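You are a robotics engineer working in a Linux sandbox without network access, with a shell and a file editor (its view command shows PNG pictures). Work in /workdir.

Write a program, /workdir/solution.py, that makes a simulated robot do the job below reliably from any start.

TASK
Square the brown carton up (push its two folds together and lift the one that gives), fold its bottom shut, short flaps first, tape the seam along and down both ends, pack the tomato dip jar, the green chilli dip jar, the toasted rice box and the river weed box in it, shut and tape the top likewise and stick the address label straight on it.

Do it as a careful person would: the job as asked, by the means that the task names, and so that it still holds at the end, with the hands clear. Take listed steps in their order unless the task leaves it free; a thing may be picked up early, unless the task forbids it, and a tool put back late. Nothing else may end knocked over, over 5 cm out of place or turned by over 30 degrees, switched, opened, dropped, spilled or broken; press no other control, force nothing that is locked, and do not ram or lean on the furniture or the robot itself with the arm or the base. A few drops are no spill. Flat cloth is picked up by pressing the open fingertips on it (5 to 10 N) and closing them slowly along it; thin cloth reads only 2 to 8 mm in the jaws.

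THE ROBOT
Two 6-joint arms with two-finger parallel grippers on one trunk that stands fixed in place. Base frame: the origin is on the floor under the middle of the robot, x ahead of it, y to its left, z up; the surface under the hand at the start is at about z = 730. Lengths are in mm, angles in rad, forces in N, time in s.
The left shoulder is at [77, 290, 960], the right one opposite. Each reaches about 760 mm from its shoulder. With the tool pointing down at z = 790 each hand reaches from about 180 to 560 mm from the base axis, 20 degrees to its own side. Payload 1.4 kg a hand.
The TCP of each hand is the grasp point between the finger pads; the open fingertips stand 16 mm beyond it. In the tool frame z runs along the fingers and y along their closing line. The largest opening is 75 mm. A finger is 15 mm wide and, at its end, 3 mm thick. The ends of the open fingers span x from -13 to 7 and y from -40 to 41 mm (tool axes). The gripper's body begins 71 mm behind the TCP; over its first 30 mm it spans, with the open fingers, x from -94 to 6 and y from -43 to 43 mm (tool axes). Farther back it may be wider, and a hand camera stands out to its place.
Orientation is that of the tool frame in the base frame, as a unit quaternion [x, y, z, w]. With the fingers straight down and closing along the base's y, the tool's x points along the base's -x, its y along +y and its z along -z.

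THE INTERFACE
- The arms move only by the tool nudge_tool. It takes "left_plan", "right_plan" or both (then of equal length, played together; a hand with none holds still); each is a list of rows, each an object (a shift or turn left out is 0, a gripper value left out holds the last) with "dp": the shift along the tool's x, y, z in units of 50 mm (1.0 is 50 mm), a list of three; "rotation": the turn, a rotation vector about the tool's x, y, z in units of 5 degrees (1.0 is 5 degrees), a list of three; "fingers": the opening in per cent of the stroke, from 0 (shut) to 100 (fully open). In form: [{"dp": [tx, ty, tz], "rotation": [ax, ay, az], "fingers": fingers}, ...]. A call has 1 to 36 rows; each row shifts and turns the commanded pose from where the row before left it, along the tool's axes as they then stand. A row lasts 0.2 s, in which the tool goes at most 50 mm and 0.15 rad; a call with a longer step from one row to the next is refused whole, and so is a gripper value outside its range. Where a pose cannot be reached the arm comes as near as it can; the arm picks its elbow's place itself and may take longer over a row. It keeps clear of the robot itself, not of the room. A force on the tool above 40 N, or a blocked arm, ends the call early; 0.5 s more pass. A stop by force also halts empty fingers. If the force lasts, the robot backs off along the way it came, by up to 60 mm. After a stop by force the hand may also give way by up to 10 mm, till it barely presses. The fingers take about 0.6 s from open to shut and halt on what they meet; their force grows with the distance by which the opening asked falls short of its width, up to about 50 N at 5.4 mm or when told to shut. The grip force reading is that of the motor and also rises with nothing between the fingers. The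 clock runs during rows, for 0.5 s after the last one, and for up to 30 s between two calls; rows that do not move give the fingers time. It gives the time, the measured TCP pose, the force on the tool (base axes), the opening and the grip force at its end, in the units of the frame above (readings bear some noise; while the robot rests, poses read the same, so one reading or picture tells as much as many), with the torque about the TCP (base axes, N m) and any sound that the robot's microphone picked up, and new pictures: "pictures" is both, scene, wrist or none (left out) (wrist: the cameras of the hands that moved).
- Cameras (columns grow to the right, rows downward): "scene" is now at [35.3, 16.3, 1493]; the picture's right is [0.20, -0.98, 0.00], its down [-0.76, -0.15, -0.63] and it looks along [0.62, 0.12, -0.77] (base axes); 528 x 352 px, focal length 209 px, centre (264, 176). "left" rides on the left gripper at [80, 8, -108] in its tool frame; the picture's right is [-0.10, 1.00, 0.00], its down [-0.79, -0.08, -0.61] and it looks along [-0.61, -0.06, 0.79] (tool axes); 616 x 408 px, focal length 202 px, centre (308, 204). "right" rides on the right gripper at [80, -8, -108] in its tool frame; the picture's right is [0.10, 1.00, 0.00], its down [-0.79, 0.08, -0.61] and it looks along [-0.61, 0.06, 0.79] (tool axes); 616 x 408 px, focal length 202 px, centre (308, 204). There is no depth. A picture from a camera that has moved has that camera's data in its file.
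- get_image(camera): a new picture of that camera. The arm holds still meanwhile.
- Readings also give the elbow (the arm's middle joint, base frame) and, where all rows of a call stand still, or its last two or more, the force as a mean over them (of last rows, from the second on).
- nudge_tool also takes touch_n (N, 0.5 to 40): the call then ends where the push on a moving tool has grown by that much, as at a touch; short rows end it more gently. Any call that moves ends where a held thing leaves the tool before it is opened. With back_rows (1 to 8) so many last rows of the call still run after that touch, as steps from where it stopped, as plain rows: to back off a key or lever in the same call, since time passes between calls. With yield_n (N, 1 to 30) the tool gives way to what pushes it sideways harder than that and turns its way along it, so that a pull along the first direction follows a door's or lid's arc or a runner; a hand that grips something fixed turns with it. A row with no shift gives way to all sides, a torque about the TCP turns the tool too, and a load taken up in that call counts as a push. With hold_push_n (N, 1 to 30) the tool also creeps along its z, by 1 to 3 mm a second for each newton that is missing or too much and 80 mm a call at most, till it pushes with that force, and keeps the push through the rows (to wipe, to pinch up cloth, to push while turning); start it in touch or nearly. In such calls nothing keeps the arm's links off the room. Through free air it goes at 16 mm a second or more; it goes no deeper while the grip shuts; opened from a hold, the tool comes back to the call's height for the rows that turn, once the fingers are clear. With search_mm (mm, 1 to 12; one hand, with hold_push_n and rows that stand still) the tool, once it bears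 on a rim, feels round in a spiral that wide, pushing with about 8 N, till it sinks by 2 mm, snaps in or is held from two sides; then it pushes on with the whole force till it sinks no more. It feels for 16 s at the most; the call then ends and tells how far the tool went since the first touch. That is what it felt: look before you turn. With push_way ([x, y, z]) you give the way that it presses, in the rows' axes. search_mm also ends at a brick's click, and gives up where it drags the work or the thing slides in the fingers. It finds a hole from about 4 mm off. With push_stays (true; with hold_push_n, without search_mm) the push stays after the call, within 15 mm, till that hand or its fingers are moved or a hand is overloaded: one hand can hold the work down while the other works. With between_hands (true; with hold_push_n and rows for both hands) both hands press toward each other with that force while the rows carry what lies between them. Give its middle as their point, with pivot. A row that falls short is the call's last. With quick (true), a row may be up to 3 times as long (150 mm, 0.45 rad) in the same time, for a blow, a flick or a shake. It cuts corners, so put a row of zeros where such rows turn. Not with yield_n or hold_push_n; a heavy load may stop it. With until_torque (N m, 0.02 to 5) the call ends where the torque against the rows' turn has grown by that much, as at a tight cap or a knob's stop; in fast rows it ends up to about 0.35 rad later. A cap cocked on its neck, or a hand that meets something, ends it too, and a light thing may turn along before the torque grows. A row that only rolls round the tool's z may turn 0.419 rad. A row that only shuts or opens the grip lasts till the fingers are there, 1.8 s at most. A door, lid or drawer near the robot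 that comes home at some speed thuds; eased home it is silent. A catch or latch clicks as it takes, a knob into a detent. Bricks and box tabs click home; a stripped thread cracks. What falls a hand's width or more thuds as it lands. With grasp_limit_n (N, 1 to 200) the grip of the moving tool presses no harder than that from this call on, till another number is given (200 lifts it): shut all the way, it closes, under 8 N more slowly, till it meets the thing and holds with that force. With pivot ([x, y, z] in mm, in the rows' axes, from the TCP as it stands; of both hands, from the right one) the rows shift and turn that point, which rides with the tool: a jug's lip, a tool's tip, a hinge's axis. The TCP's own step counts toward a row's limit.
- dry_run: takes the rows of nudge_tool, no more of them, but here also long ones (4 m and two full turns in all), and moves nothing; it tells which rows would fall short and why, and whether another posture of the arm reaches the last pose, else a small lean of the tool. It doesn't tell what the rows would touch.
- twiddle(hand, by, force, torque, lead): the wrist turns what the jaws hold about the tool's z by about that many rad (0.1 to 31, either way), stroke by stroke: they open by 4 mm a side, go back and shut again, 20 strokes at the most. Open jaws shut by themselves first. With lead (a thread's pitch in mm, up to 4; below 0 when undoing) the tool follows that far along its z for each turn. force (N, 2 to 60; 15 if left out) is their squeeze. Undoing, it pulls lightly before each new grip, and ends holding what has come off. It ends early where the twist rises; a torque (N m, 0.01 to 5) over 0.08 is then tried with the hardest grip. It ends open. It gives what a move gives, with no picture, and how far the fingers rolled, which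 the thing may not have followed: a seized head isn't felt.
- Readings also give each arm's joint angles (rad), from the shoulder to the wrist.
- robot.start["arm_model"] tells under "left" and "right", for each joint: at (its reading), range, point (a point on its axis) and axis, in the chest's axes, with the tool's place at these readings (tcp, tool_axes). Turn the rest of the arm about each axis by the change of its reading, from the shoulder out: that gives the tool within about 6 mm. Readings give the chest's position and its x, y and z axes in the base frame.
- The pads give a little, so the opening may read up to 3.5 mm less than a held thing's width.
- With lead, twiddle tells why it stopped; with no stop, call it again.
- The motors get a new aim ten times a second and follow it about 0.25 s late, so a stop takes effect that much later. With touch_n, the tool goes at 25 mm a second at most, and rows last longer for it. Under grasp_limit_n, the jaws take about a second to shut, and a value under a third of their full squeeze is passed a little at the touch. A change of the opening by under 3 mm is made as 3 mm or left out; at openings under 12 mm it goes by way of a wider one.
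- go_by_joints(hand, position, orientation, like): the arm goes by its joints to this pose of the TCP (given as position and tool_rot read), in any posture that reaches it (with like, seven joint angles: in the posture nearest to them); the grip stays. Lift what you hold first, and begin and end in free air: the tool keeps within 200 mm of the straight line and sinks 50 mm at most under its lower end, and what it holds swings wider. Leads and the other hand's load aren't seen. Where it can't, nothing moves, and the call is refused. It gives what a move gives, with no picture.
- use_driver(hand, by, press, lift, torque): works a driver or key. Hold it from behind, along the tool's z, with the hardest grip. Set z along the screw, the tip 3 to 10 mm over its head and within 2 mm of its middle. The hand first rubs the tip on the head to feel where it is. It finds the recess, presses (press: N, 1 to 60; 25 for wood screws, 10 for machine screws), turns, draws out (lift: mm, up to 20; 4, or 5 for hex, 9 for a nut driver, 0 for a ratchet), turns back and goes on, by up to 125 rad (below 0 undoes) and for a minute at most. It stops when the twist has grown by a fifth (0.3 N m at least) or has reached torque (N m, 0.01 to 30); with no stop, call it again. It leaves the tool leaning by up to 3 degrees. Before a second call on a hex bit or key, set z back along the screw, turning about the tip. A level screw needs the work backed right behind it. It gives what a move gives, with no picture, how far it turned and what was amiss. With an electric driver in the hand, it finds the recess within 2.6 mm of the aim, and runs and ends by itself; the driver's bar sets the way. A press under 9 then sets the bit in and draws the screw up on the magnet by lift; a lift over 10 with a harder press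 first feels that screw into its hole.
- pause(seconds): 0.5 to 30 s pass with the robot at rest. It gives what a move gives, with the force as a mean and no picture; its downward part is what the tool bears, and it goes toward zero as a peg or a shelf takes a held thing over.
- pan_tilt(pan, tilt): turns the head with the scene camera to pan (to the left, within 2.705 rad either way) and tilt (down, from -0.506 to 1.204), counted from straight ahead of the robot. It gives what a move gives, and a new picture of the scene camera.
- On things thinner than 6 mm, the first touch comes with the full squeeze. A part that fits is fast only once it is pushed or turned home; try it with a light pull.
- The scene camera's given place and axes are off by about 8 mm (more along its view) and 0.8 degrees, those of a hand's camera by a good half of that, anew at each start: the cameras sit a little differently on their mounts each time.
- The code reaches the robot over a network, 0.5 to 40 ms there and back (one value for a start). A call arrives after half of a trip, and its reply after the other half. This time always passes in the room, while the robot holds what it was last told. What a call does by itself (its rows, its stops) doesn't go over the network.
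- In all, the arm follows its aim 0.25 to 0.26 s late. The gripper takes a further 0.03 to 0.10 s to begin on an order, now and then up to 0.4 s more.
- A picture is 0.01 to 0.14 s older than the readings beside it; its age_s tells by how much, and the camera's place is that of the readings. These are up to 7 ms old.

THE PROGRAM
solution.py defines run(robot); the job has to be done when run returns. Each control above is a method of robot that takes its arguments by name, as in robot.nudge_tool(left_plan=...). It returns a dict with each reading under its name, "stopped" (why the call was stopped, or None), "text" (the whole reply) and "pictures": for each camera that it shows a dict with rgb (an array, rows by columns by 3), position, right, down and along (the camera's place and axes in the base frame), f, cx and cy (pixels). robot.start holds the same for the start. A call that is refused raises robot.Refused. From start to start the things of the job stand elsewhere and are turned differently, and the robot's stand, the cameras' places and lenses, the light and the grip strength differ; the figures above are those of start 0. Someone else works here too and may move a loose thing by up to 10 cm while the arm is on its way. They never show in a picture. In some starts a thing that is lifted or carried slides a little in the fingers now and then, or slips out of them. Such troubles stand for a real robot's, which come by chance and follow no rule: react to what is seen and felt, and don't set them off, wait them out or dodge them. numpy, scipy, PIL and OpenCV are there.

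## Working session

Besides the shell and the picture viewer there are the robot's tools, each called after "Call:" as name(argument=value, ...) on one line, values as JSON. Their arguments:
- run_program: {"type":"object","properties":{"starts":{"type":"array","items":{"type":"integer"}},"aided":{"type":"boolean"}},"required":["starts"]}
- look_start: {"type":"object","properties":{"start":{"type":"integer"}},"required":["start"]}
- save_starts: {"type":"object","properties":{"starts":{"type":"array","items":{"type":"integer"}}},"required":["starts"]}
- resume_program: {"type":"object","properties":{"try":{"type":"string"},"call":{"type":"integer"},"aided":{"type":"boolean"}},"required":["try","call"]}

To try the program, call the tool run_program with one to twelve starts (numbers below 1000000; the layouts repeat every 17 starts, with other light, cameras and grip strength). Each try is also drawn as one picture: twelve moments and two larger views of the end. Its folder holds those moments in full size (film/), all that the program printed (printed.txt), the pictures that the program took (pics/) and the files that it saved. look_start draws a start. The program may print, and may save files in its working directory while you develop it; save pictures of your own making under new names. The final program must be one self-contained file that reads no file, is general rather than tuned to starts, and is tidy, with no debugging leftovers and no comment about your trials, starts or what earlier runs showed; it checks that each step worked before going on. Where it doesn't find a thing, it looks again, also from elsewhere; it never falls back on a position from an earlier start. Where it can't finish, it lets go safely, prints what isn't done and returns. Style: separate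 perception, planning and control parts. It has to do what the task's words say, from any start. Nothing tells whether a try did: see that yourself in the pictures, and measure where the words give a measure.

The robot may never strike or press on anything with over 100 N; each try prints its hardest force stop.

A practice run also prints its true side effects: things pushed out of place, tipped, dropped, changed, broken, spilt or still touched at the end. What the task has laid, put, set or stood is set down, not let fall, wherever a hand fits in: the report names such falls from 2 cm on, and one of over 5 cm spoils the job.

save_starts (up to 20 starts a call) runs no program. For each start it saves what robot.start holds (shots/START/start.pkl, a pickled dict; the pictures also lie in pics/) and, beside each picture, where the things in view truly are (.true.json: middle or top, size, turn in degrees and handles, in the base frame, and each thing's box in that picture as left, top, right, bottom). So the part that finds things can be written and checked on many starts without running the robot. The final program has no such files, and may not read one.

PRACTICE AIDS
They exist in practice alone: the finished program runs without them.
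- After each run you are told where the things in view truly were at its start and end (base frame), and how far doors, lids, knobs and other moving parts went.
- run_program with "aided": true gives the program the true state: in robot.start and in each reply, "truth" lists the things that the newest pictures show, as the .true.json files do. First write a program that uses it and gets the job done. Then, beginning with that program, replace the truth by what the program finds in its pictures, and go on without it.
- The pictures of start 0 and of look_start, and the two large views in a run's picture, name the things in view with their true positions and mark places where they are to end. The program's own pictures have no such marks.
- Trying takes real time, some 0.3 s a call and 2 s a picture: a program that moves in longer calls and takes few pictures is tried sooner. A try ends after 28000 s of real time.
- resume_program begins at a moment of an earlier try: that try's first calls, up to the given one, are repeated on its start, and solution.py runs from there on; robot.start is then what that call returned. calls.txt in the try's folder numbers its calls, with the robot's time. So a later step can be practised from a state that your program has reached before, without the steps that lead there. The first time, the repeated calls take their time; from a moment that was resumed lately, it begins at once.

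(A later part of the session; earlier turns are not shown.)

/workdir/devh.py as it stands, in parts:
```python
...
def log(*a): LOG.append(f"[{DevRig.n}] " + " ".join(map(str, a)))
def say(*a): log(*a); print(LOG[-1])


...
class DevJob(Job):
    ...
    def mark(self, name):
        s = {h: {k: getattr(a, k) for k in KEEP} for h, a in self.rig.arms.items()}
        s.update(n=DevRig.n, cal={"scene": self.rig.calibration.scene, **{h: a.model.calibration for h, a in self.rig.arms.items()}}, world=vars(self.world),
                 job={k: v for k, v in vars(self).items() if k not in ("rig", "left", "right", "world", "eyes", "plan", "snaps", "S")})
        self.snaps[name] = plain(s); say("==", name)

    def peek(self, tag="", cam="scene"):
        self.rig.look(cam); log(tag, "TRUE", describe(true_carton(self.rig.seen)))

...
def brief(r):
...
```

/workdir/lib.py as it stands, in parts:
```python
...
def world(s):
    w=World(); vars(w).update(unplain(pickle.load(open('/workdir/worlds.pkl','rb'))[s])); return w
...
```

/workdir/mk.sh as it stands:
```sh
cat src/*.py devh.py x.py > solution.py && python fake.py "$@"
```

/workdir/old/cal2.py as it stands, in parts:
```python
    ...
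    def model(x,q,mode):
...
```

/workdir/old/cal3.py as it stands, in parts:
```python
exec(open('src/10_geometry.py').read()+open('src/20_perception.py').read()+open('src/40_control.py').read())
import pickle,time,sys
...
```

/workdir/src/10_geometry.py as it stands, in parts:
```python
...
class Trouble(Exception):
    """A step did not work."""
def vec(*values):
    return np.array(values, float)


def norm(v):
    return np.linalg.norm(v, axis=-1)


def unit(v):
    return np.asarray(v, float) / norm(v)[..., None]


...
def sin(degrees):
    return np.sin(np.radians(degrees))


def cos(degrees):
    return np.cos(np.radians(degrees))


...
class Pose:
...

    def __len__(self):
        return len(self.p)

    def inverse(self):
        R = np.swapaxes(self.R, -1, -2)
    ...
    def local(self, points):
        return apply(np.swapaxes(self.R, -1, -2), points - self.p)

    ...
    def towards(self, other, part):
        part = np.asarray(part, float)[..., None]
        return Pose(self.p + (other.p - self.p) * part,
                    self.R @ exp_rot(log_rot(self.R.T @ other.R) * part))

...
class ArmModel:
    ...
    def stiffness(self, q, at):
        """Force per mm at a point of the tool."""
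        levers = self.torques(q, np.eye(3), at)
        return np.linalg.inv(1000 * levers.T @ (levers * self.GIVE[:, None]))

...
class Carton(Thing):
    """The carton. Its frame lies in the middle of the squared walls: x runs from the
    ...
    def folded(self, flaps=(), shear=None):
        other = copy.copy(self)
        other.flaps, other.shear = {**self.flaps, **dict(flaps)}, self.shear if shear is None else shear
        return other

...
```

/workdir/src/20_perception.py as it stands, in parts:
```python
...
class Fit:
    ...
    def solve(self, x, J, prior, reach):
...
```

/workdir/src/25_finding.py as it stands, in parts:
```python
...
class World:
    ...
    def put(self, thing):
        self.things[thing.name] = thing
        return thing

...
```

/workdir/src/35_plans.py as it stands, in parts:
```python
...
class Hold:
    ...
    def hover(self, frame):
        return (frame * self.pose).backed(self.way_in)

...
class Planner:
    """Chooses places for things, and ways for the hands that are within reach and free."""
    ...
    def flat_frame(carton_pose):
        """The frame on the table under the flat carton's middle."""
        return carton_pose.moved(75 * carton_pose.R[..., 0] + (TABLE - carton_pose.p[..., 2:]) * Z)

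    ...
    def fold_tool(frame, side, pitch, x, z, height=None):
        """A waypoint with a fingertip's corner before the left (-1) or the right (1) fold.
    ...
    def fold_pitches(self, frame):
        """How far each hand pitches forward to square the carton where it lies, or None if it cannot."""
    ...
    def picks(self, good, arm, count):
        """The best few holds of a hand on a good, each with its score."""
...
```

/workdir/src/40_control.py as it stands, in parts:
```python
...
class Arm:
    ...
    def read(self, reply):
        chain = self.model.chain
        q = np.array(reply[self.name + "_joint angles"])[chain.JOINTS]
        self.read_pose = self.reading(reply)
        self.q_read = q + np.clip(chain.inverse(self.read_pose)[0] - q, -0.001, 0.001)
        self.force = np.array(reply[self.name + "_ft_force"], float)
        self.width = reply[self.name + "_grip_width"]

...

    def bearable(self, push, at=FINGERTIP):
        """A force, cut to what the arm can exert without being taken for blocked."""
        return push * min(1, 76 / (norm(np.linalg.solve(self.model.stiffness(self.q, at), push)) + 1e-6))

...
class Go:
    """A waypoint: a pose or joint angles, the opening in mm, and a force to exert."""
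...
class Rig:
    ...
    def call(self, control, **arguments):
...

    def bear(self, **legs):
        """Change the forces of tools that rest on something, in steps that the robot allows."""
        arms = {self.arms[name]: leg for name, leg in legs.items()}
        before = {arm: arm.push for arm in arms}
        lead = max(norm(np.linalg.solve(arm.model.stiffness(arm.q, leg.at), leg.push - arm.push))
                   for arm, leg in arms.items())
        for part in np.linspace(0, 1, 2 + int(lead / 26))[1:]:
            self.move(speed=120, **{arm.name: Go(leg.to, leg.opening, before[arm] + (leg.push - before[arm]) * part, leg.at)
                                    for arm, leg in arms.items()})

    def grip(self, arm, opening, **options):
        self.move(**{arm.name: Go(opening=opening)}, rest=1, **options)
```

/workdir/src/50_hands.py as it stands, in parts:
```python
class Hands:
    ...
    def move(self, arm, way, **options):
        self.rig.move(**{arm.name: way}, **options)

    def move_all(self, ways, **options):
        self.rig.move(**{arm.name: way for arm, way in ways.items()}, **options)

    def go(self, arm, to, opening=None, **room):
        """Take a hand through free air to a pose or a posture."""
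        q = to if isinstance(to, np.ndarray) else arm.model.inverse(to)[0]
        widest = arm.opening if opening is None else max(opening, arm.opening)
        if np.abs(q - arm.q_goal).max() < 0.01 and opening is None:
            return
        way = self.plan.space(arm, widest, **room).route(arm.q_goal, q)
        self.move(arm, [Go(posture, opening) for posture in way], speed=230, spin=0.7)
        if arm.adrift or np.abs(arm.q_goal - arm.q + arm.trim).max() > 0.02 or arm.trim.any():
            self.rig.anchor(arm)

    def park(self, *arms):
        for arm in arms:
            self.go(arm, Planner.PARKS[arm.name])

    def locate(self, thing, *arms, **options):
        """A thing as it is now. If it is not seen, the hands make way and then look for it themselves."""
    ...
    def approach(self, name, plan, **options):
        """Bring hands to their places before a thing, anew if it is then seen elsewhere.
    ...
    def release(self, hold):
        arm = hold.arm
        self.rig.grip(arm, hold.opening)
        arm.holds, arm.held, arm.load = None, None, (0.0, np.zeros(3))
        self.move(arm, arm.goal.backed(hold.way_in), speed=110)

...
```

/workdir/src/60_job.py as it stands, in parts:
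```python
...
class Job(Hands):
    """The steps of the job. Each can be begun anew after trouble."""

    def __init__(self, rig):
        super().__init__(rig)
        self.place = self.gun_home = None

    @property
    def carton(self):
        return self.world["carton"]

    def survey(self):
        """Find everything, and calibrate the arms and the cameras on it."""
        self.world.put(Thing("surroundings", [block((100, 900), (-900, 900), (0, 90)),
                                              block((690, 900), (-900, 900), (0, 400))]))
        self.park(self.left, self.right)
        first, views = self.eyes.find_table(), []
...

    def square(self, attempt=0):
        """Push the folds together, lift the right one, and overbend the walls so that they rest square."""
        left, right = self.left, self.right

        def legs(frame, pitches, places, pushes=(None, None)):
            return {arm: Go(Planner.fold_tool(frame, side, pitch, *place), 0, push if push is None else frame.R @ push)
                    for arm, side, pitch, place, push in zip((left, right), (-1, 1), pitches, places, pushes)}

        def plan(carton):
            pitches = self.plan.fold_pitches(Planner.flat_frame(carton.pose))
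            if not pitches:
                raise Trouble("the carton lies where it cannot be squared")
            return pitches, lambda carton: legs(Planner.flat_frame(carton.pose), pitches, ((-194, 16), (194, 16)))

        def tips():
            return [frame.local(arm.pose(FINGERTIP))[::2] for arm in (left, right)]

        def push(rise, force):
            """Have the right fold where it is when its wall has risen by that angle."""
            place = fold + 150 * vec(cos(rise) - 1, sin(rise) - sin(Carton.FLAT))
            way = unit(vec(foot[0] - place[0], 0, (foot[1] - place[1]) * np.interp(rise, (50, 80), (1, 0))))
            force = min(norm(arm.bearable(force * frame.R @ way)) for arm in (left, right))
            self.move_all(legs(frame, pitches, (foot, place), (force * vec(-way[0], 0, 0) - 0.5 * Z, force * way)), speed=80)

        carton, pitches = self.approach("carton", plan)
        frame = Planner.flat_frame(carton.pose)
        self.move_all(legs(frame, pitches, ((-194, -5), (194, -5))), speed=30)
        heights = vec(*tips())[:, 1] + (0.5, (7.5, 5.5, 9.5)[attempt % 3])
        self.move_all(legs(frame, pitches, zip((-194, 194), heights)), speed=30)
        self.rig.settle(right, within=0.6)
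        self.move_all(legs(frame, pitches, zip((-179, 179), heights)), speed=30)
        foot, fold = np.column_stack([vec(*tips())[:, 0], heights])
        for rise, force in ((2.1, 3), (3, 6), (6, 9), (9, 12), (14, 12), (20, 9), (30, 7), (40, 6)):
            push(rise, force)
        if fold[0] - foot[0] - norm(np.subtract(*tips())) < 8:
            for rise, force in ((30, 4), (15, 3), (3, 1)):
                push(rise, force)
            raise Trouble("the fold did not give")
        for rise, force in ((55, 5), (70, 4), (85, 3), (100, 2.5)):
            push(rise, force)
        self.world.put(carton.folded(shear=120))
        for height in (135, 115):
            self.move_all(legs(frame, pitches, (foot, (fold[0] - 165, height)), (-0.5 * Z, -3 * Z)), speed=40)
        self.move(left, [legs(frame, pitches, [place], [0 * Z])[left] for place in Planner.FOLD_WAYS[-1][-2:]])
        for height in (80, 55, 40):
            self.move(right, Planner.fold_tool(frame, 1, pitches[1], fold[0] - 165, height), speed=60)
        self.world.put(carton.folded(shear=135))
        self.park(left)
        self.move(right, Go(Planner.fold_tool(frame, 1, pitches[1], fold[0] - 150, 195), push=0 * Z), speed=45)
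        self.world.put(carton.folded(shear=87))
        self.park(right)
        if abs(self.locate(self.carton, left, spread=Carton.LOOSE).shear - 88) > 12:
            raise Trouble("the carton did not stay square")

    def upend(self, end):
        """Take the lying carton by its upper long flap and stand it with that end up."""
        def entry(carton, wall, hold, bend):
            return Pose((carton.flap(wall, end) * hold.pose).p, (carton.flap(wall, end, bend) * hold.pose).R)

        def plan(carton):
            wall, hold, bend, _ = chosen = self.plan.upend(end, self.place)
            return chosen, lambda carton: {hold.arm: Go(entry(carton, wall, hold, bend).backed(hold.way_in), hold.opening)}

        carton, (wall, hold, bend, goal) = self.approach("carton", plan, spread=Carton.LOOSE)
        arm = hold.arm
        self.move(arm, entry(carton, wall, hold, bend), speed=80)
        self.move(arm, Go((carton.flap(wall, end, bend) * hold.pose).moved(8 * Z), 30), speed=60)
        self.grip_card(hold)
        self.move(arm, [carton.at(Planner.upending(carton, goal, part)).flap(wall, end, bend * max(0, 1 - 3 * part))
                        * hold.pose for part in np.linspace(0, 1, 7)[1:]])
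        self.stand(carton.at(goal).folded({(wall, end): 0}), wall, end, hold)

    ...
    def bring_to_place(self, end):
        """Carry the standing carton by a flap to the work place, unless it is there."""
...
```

Call:
resume_program(try="074_start5", call=97, aided=true)

```text
start 5: the program ran to its end; ended at 140 s after 38 calls; force stops 0; side effects: carton is still touched; carton back is still touched; carton left is still touched; picture: runs/075_start5/film.png
truly, at the start (base frame, mm): brown carton middle [442.0, -131.0, 732.0], turned -83.0 degrees; tomato dip jar middle [474.0, 133.0, 763.0], turned -75.0 degrees; brown carton inside top [400.0, -136.0, 808.0], turned -83.0 degrees; green chilli dip jar middle [381.0, 132.0, 763.0], turned -157.0 degrees; toasted rice box middle [627.0, 25.0, 750.0], turned 73.0 degrees; river weed box middle [582.0, 121.0, 747.0], turned -123.0 degrees; address label middle [736.0, 132.0, 805.0], turned -97.0 degrees; brown carton left bottom flap middle [356.0, -112.0, 738.0], turned to 0.0 degrees (shut 90.0, open 0.0); brown carton front bottom flap middle [356.0, -142.0, 732.0], turned to 0.0 degrees (shut 90.0, open 0.0); brown carton left wall middle [438.0, -101.0, 738.0], turned to 2.0 degrees (shut 90.0, open 0.0); brown carton back bottom flap middle [376.0, -291.0, 741.0], turned to 0.0 degrees (shut 90.0, open 0.0); black die middle [516.0, 440.0, 742.0], turned -90.0 degrees; brass die middle [516.0, 360.0, 742.0], turned -90.0 degrees; brown carton back wall middle [461.0, -280.0, 741.0], turned to 178.0 degrees (shut 90.0, open 0.0); brown carton left top flap middle [520.0, -91.0, 738.0], turned to 0.0 degrees (shut 90.0, open 0.0); brown carton front top flap middle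 [528.0, -120.0, 732.0], turned to 0.0 degrees (shut 90.0, open 0.0)
truly, at the end (base frame, mm): brown carton middle [447.0, -85.0, 732.0], turned -90.0 degrees; tomato dip jar middle [464.0, 170.0, 763.0], turned -75.0 degrees; brown carton inside top [405.0, -85.0, 808.0], turned -90.0 degrees; green chilli dip jar middle [381.0, 132.0, 763.0], turned -157.0 degrees; toasted rice box middle [627.0, 25.0, 750.0], turned 73.0 degrees; river weed box middle [582.0, 121.0, 747.0], turned -123.0 degrees; address label middle [736.0, 132.0, 805.0], turned -97.0 degrees; brown carton left wall middle [447.0, -53.0, 749.0], turned to 10.0 degrees (shut 90.0, open 0.0); brown carton right wall middle [446.0, -264.0, 745.0], turned to 10.0 degrees (shut 90.0, open 0.0); brown carton left bottom flap middle [365.0, -53.0, 749.0], turned to 0.0 degrees (shut 90.0, open 0.0); brown carton left top flap middle [529.0, -54.0, 749.0], turned to 0.0 degrees (shut 90.0, open 0.0); brown carton back wall middle [446.0, -233.0, 762.0], turned to 170.0 degrees (shut 90.0, open 0.0); brown carton right bottom flap middle [364.0, -264.0, 745.0], turned to -0.0 degrees (shut 90.0, open 0.0); brown carton front bottom flap middle [360.0, -84.0, 732.0], turned to 0.1 degrees (shut 90.0, open 0.0); brown carton back bottom flap middle [360.0, -232.0, 762.0], turned to 0.0 degrees (shut 90.0, open 0.0); brown carton back top flap middle [533.0, -233.0, 762.0], turned to 0.0 degrees (shut 90.0, open 0.0)
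truly, parts that move: brown carton left bottom flap turns from 90 (shut) to 0 (open) degrees: 0 at the start, 0 to 0 on the way, 0 at the end; brown carton front bottom flap turns from 90 (shut) to 0 (open) degrees: 0 at the start, 0 to 0.1 on the way, 0.1 at the end; brown carton left wall turns from 90 (shut) to 0 (open) degrees: 2 at the start, 2 to 10 on the way, 10 at the end; brown carton back bottom flap turns from 90 (shut) to 0 (open) degrees: 0 at the start, 0 to 0 on the way, 0 at the end; brown carton back wall turns from 90 (shut) to 0 (open) degrees: 178 at the start, 170 to 178 on the way, 170 at the end; brown carton left top flap turns from 90 (shut) to 0 (open) degrees: 0 at the start, 0 to 0 on the way, 0 at the end; brown carton front top flap turns from 90 (shut) to 0 (open) degrees: 0 at the start, 0 to 0.1 on the way, 0.1 at the end; brown carton back top flap turns from 90 (shut) to 0 (open) degrees: 0 at the start, 0 to 0 on the way, 0 at the end
[97] (np.float64(0.0), np.float64(0.0))
[107] hover [-191.8   18.1] [191.6  23.4] d 383.5 gap [3, 4] dq [array([0., 1.]), array([0., 0.])] F [1, 3] [2.0] -0.0
[109] down [-193.4    0.2] [193.6  10.9] d 387.2 gap [8, 7] dq [array([0., 1.]), array([0., 1.])] F [5, 3] [2.0] -0.0
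[111] in [-178.4    0.1] [175.9  11.4] d 354.4 gap [6, 4] dq [array([1., 1.]), array([0., 1.])] F [3, 1] [2.0] -0.0
[113] 2.1 3.5 [-178.9   -0.7] [175.7  11.8] d 354.8 gap [17, 18] dq [array([2., 4.]), array([2., 5.])] F [5, 5] [2.0] -0.0
[115] 4 7 [-180.3   -1.1] [176.4  15. ] d 357.0 gap [37, 36] dq [array([3., 9.]), array([ 3., 11.])] F [10, 8] [2.0] 0.6
[117] 7 10 [-181.1   -0.8] [177.2  22.8] d 359.1 gap [54, 51] dq [array([ 5., 13.]), array([ 5., 15.])] F [10, 11] [2.0] 1.8
[119] 8 12 [-182.1   -1.4] [177.3  25.7] d 360.4 gap [66, 60] dq [array([ 6., 16.]), array([ 6., 19.])] F [13, 12] [2.0] 2.7
[121] 8 14 [-183.2   -2. ] [177.5  25.1] d 361.8 gap [78, 70] dq [array([ 7., 19.]), array([ 7., 21.])] F [16, 14] [7.8] -0.1
[123] 8 16 [-184.1   -2.5] [178.1  25.6] d 363.3 gap [90, 79] dq [array([ 8., 22.]), array([ 8., 25.])] F [17, 15] [8.2] -0.0
[125] 8 18 [-184.8   -2.2] [178.2  26.5] d 364.1 gap [101, 87] dq [array([ 9., 24.]), array([ 8., 28.])] F [19, 19] [8.7] -0.1
[127] 8 20 [-185.7   -3.2] [178.6  26.6] d 365.5 gap [112, 96] dq [array([10., 27.]), array([ 9., 31.])] F [21, 19] [8.8] 0.0
[129] 8 22 [-186.6   -3.2] [179.   27.9] d 366.9 gap [123, 105] dq [array([10., 30.]), array([10., 34.])] F [23, 23] [9.3] -0.1
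[131] 8 24 [-187.9   -4.4] [179.3  29.6] d 368.8 gap [135, 113] dq [array([11., 33.]), array([11., 37.])] F [25, 23] [10.0] -0.0
[133] 8 26 [-188.3   -4. ] [179.8  28.9] d 369.5 gap [146, 121] dq [array([13., 35.]), array([12., 40.])] F [26, 27] [10.0] -0.0
[135] 8 28 [-189.1   -5.3] [180.2  29.1] d 370.8 gap [157, 130] dq [array([13., 38.]), array([13., 43.])] F [30, 29] [10.0] -0.0
calls 135
```

```bash
cd /workdir
python - <<'EOF'
p='src/40_control.py'; s=open(p).read()
a=s.index("    def bearable"); b=s.index("    @property\n    def lag")
s=s[:a]+'''    def lead_of(self, push, at):
        """How far the command must lead the tool to exert a force."""
        return norm(np.linalg.solve(self.model.stiffness(self.q, at), push))

'''+s[b:]
a=s.index("    def bear(self"); b=s.index("    def grip(self")
s=s[:a]+'''    def bear(self, speed=120, **legs):
        """Move tools that rest on something and change their forces, in steps that the robot allows."""
        arms = {self.arms[name]: leg for name, leg in legs.items()}
        before = {arm: (arm.goal, arm.push) for arm in arms}
        steps = max(arm.lead_of(leg.push - arm.push, leg.at) / (26 if arm.lead_of(leg.push, leg.at) < 70 else 13)
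                    for arm, leg in arms.items())
        for part in np.linspace(0, 1, 2 + int(steps))[1:]:
            self.move(speed=speed, **{arm.name: Go(arms[arm].to and pose.towards(arms[arm].to, part), arms[arm].opening,
                                                   push + (arms[arm].push - push) * part, arms[arm].at)
                                      for arm, (pose, push) in before.items()})

'''+s[b:]
open(p,'w').write(s)
p='src/10_geometry.py'; s=open(p).read()
s=s.replace('''    def __len__(self):
        return len(self.p)

''','')
open(p,'w').write(s)
p='src/50_hands.py'; s=open(p).read()
s=s.replace('''    def go(self, arm, to''','''    def bear(self, legs, **options):
        self.rig.bear(**{arm.name: leg for arm, leg in legs.items()}, **options)

    def go(self, arm, to''')
open(p,'w').write(s)
p='src/60_job.py'; s=open(p).read()
a=s.index("    def square(self"); b=s.index("    def upend(self")
s=s[:a]+'''    def square(self, attempt=0):
        """Push the folds together, lift the right one, and overbend the walls so that they rest square."""
        arms, heights = (self.left, self.right), (None, (9.0, 7.0, 11.0)[attempt % 3])

        def legs(frame, pitches, places, pushes=(None, None)):
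            ways = {}
            for arm, side, pitch, place, height, push in zip(arms, (-1, 1), pitches, places, heights, pushes):
                ways[arm] = Planner.fold_tool(frame, side, pitch, *place, height)
                ways[arm].push = None if push is None else frame.R @ push
            return ways

        def plan(carton):
            pitches = self.plan.fold_pitches(Planner.flat_frame(carton.pose))
            if not pitches:
                raise Trouble("the carton lies where it cannot be squared")
            return pitches, lambda carton: legs(Planner.flat_frame(carton.pose), pitches, ((-192, 18), (192, 24)))

        def tips():
            return np.array([frame.local(arm.pose(leg.at))[::2] for arm, leg in legs(frame, pitches, ((0, 0), (0, 0))).items()])

        def push(rise, force):
            """Have the right fold where it is when its wall has risen by that angle."""
            place = fold + 150 * vec(cos(rise) - 1, sin(rise) - sin(Carton.FLAT))
            way = unit(vec(foot[0] - place[0], 0, (foot[1] - place[1]) * np.interp(rise, (50, 80), (1, 0))))
            self.bear(legs(frame, pitches, (foot, place), (-force * way[0] * X - Z, force * way)), speed=80)

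        carton, pitches = self.approach("carton", plan)
        frame = Planner.flat_frame(carton.pose)
        self.move_all(legs(frame, pitches, ((-192, -1), (192, 5)), (-1.5 * Z, -1.5 * Z)), speed=30)
        self.move_all(legs(frame, pitches, zip((-179, 179), tips()[:, 1]), (1.5 * (X - Z), -1.5 * (X + Z))), speed=30)
        foot, fold = tips()
        for rise, force in ((2.1, 3.5), (8, 10), (9, 18 + 3 * min(attempt, 2)), (14, 13), (22, 9), (30, 7), (40, 6)):
            push(rise, force)
        if fold[0] - foot[0] - norm(np.subtract(*tips())) < 8:
            for rise, force in ((30, 4), (15, 3), (3, 1)):
                push(rise, force)
            raise Trouble("the fold did not give")
        for rise, force in ((55, 5), (70, 4), (85, 3), (100, 2.5)):
            push(rise, force)
        for height in (135, 115):
            self.move_all(legs(frame, pitches, (foot, (fold[0] - 165, height)), (-0.5 * Z, -3 * Z)), speed=40)
        self.move(self.left, [legs(frame, pitches, [place], [0 * Z])[self.left] for place in Planner.FOLD_WAYS[-1][-2:]])
        for height in (80, 55, 40):
            self.move(self.right, Planner.fold_tool(frame, 1, pitches[1], fold[0] - 165, height).to, speed=60)
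        self.world.put(carton.folded(shear=135))
        self.park(self.left)
        self.move(self.right, Go(Planner.fold_tool(frame, 1, pitches[1], fold[0] - 150, 195).to, push=0 * Z), speed=45)
        self.world.put(carton.folded(shear=87))
        self.park(self.right)
        if abs(self.locate(self.carton, self.left, spread=Carton.LOOSE).shear - 88) > 12:
            raise Trouble("the carton did not stay square")

'''+s[b:]
open(p,'w').write(s)
EOF
grep -n "len(" src/3*.py src/2*.py src/5*.py src/6*.py | grep -i "pose\|grips\|spots\|goals" ; cat > x.py <<'EOF'
RESUME=('074_start*','room2')
def main(j):
    L,R=j.left,j.right
    mv=j.rig.play
    def spy(steps,options):
        mv(steps,options)
        if R in steps and R.pose.p[2]>800 and R.push.any(): j.peek()
    j.rig.play=spy
    j.square(); j.mark('square'); j.rig.play=mv
    j.upend('bottom'); j.bring_to_place('bottom'); j.mark('upend')
    for name in ('river weed box','toasted rice box'):
        def plan(g):
            h=j.plan.picks(g,L,1)[0][0]; return h,lambda g:{L:Go(h.hover(g.pose),h.opening)}
        g,h=j.approach(name,plan); log(brief(h))
        j.move(L,g.pose*h.pose,speed=60)
        for f in (4,8,12,16,20,25,30,36,42,200):
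            j.rig.grip(L,0,grasp_limit_n=f); j.rig.call('pause',seconds=.6); say(name,f,L.width,j.rig.last['left_grasp_force'])
        j.release(h)
EOF
./mk.sh 5
```

```text
src/35_plans.py:172:        room, gaps = np.full(len(x), 50.0), [good.gap(rooms, goals.inverse() * good.pose) for good in goods]
src/20_perception.py:287:        H = np.diag(1 / np.concatenate([spread, [100, 100, 0.5] * len(poses)]) ** 2)
src/20_perception.py:288:        g = np.concatenate([x / spread ** 2, np.zeros(3 * len(poses))])
5 1s ok calls 208
```

```bash
cd /workdir && ls && wc -l src/*.py devh.py x.py old/xlib.py && cat x.py
```

```text
__pycache__
chk.py
cnt.sh
crop.py
devh.py
fake.py
forces.py
last.sh
lg.sh
lib.py
maps.py
mk.sh
mkworlds.py
mont.py
old
pics
runs
shots
solution.py
src
start0
summ.py
t.py
things.pkl
view.py
worlds.pkl
x.py
   528 src/10_geometry.py
   323 src/20_perception.py
   135 src/25_finding.py
   193 src/30_planning.py
   334 src/35_plans.py
   242 src/40_control.py
    88 src/45_eyes.py
   132 src/50_hands.py
   231 src/60_job.py
   150 devh.py
    18 x.py
   223 old/xlib.py
  2597 total
RESUME=('074_start*','room2')
def main(j):
    L,R=j.left,j.right
    mv=j.rig.play
    def spy(steps,options):
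        mv(steps,options)
        if R in steps and R.pose.p[2]>800 and R.push.any(): j.peek()
    j.rig.play=spy
    j.square(); j.mark('square'); j.rig.play=mv
    j.upend('bottom'); j.bring_to_place('bottom'); j.mark('upend')
    for name in ('river weed box','toasted rice box'):
        def plan(g):
            h=j.plan.picks(g,L,1)[0][0]; return h,lambda g:{L:Go(h.hover(g.pose),h.opening)}
        g,h=j.approach(name,plan); log(brief(h))
        j.move(L,g.pose*h.pose,speed=60)
        for f in (4,8,12,16,20,25,30,36,42,200):
            j.rig.grip(L,0,grasp_limit_n=f); j.rig.call('pause',seconds=.6); say(name,f,L.width,j.rig.last['left_grasp_force'])
        j.release(h)
```

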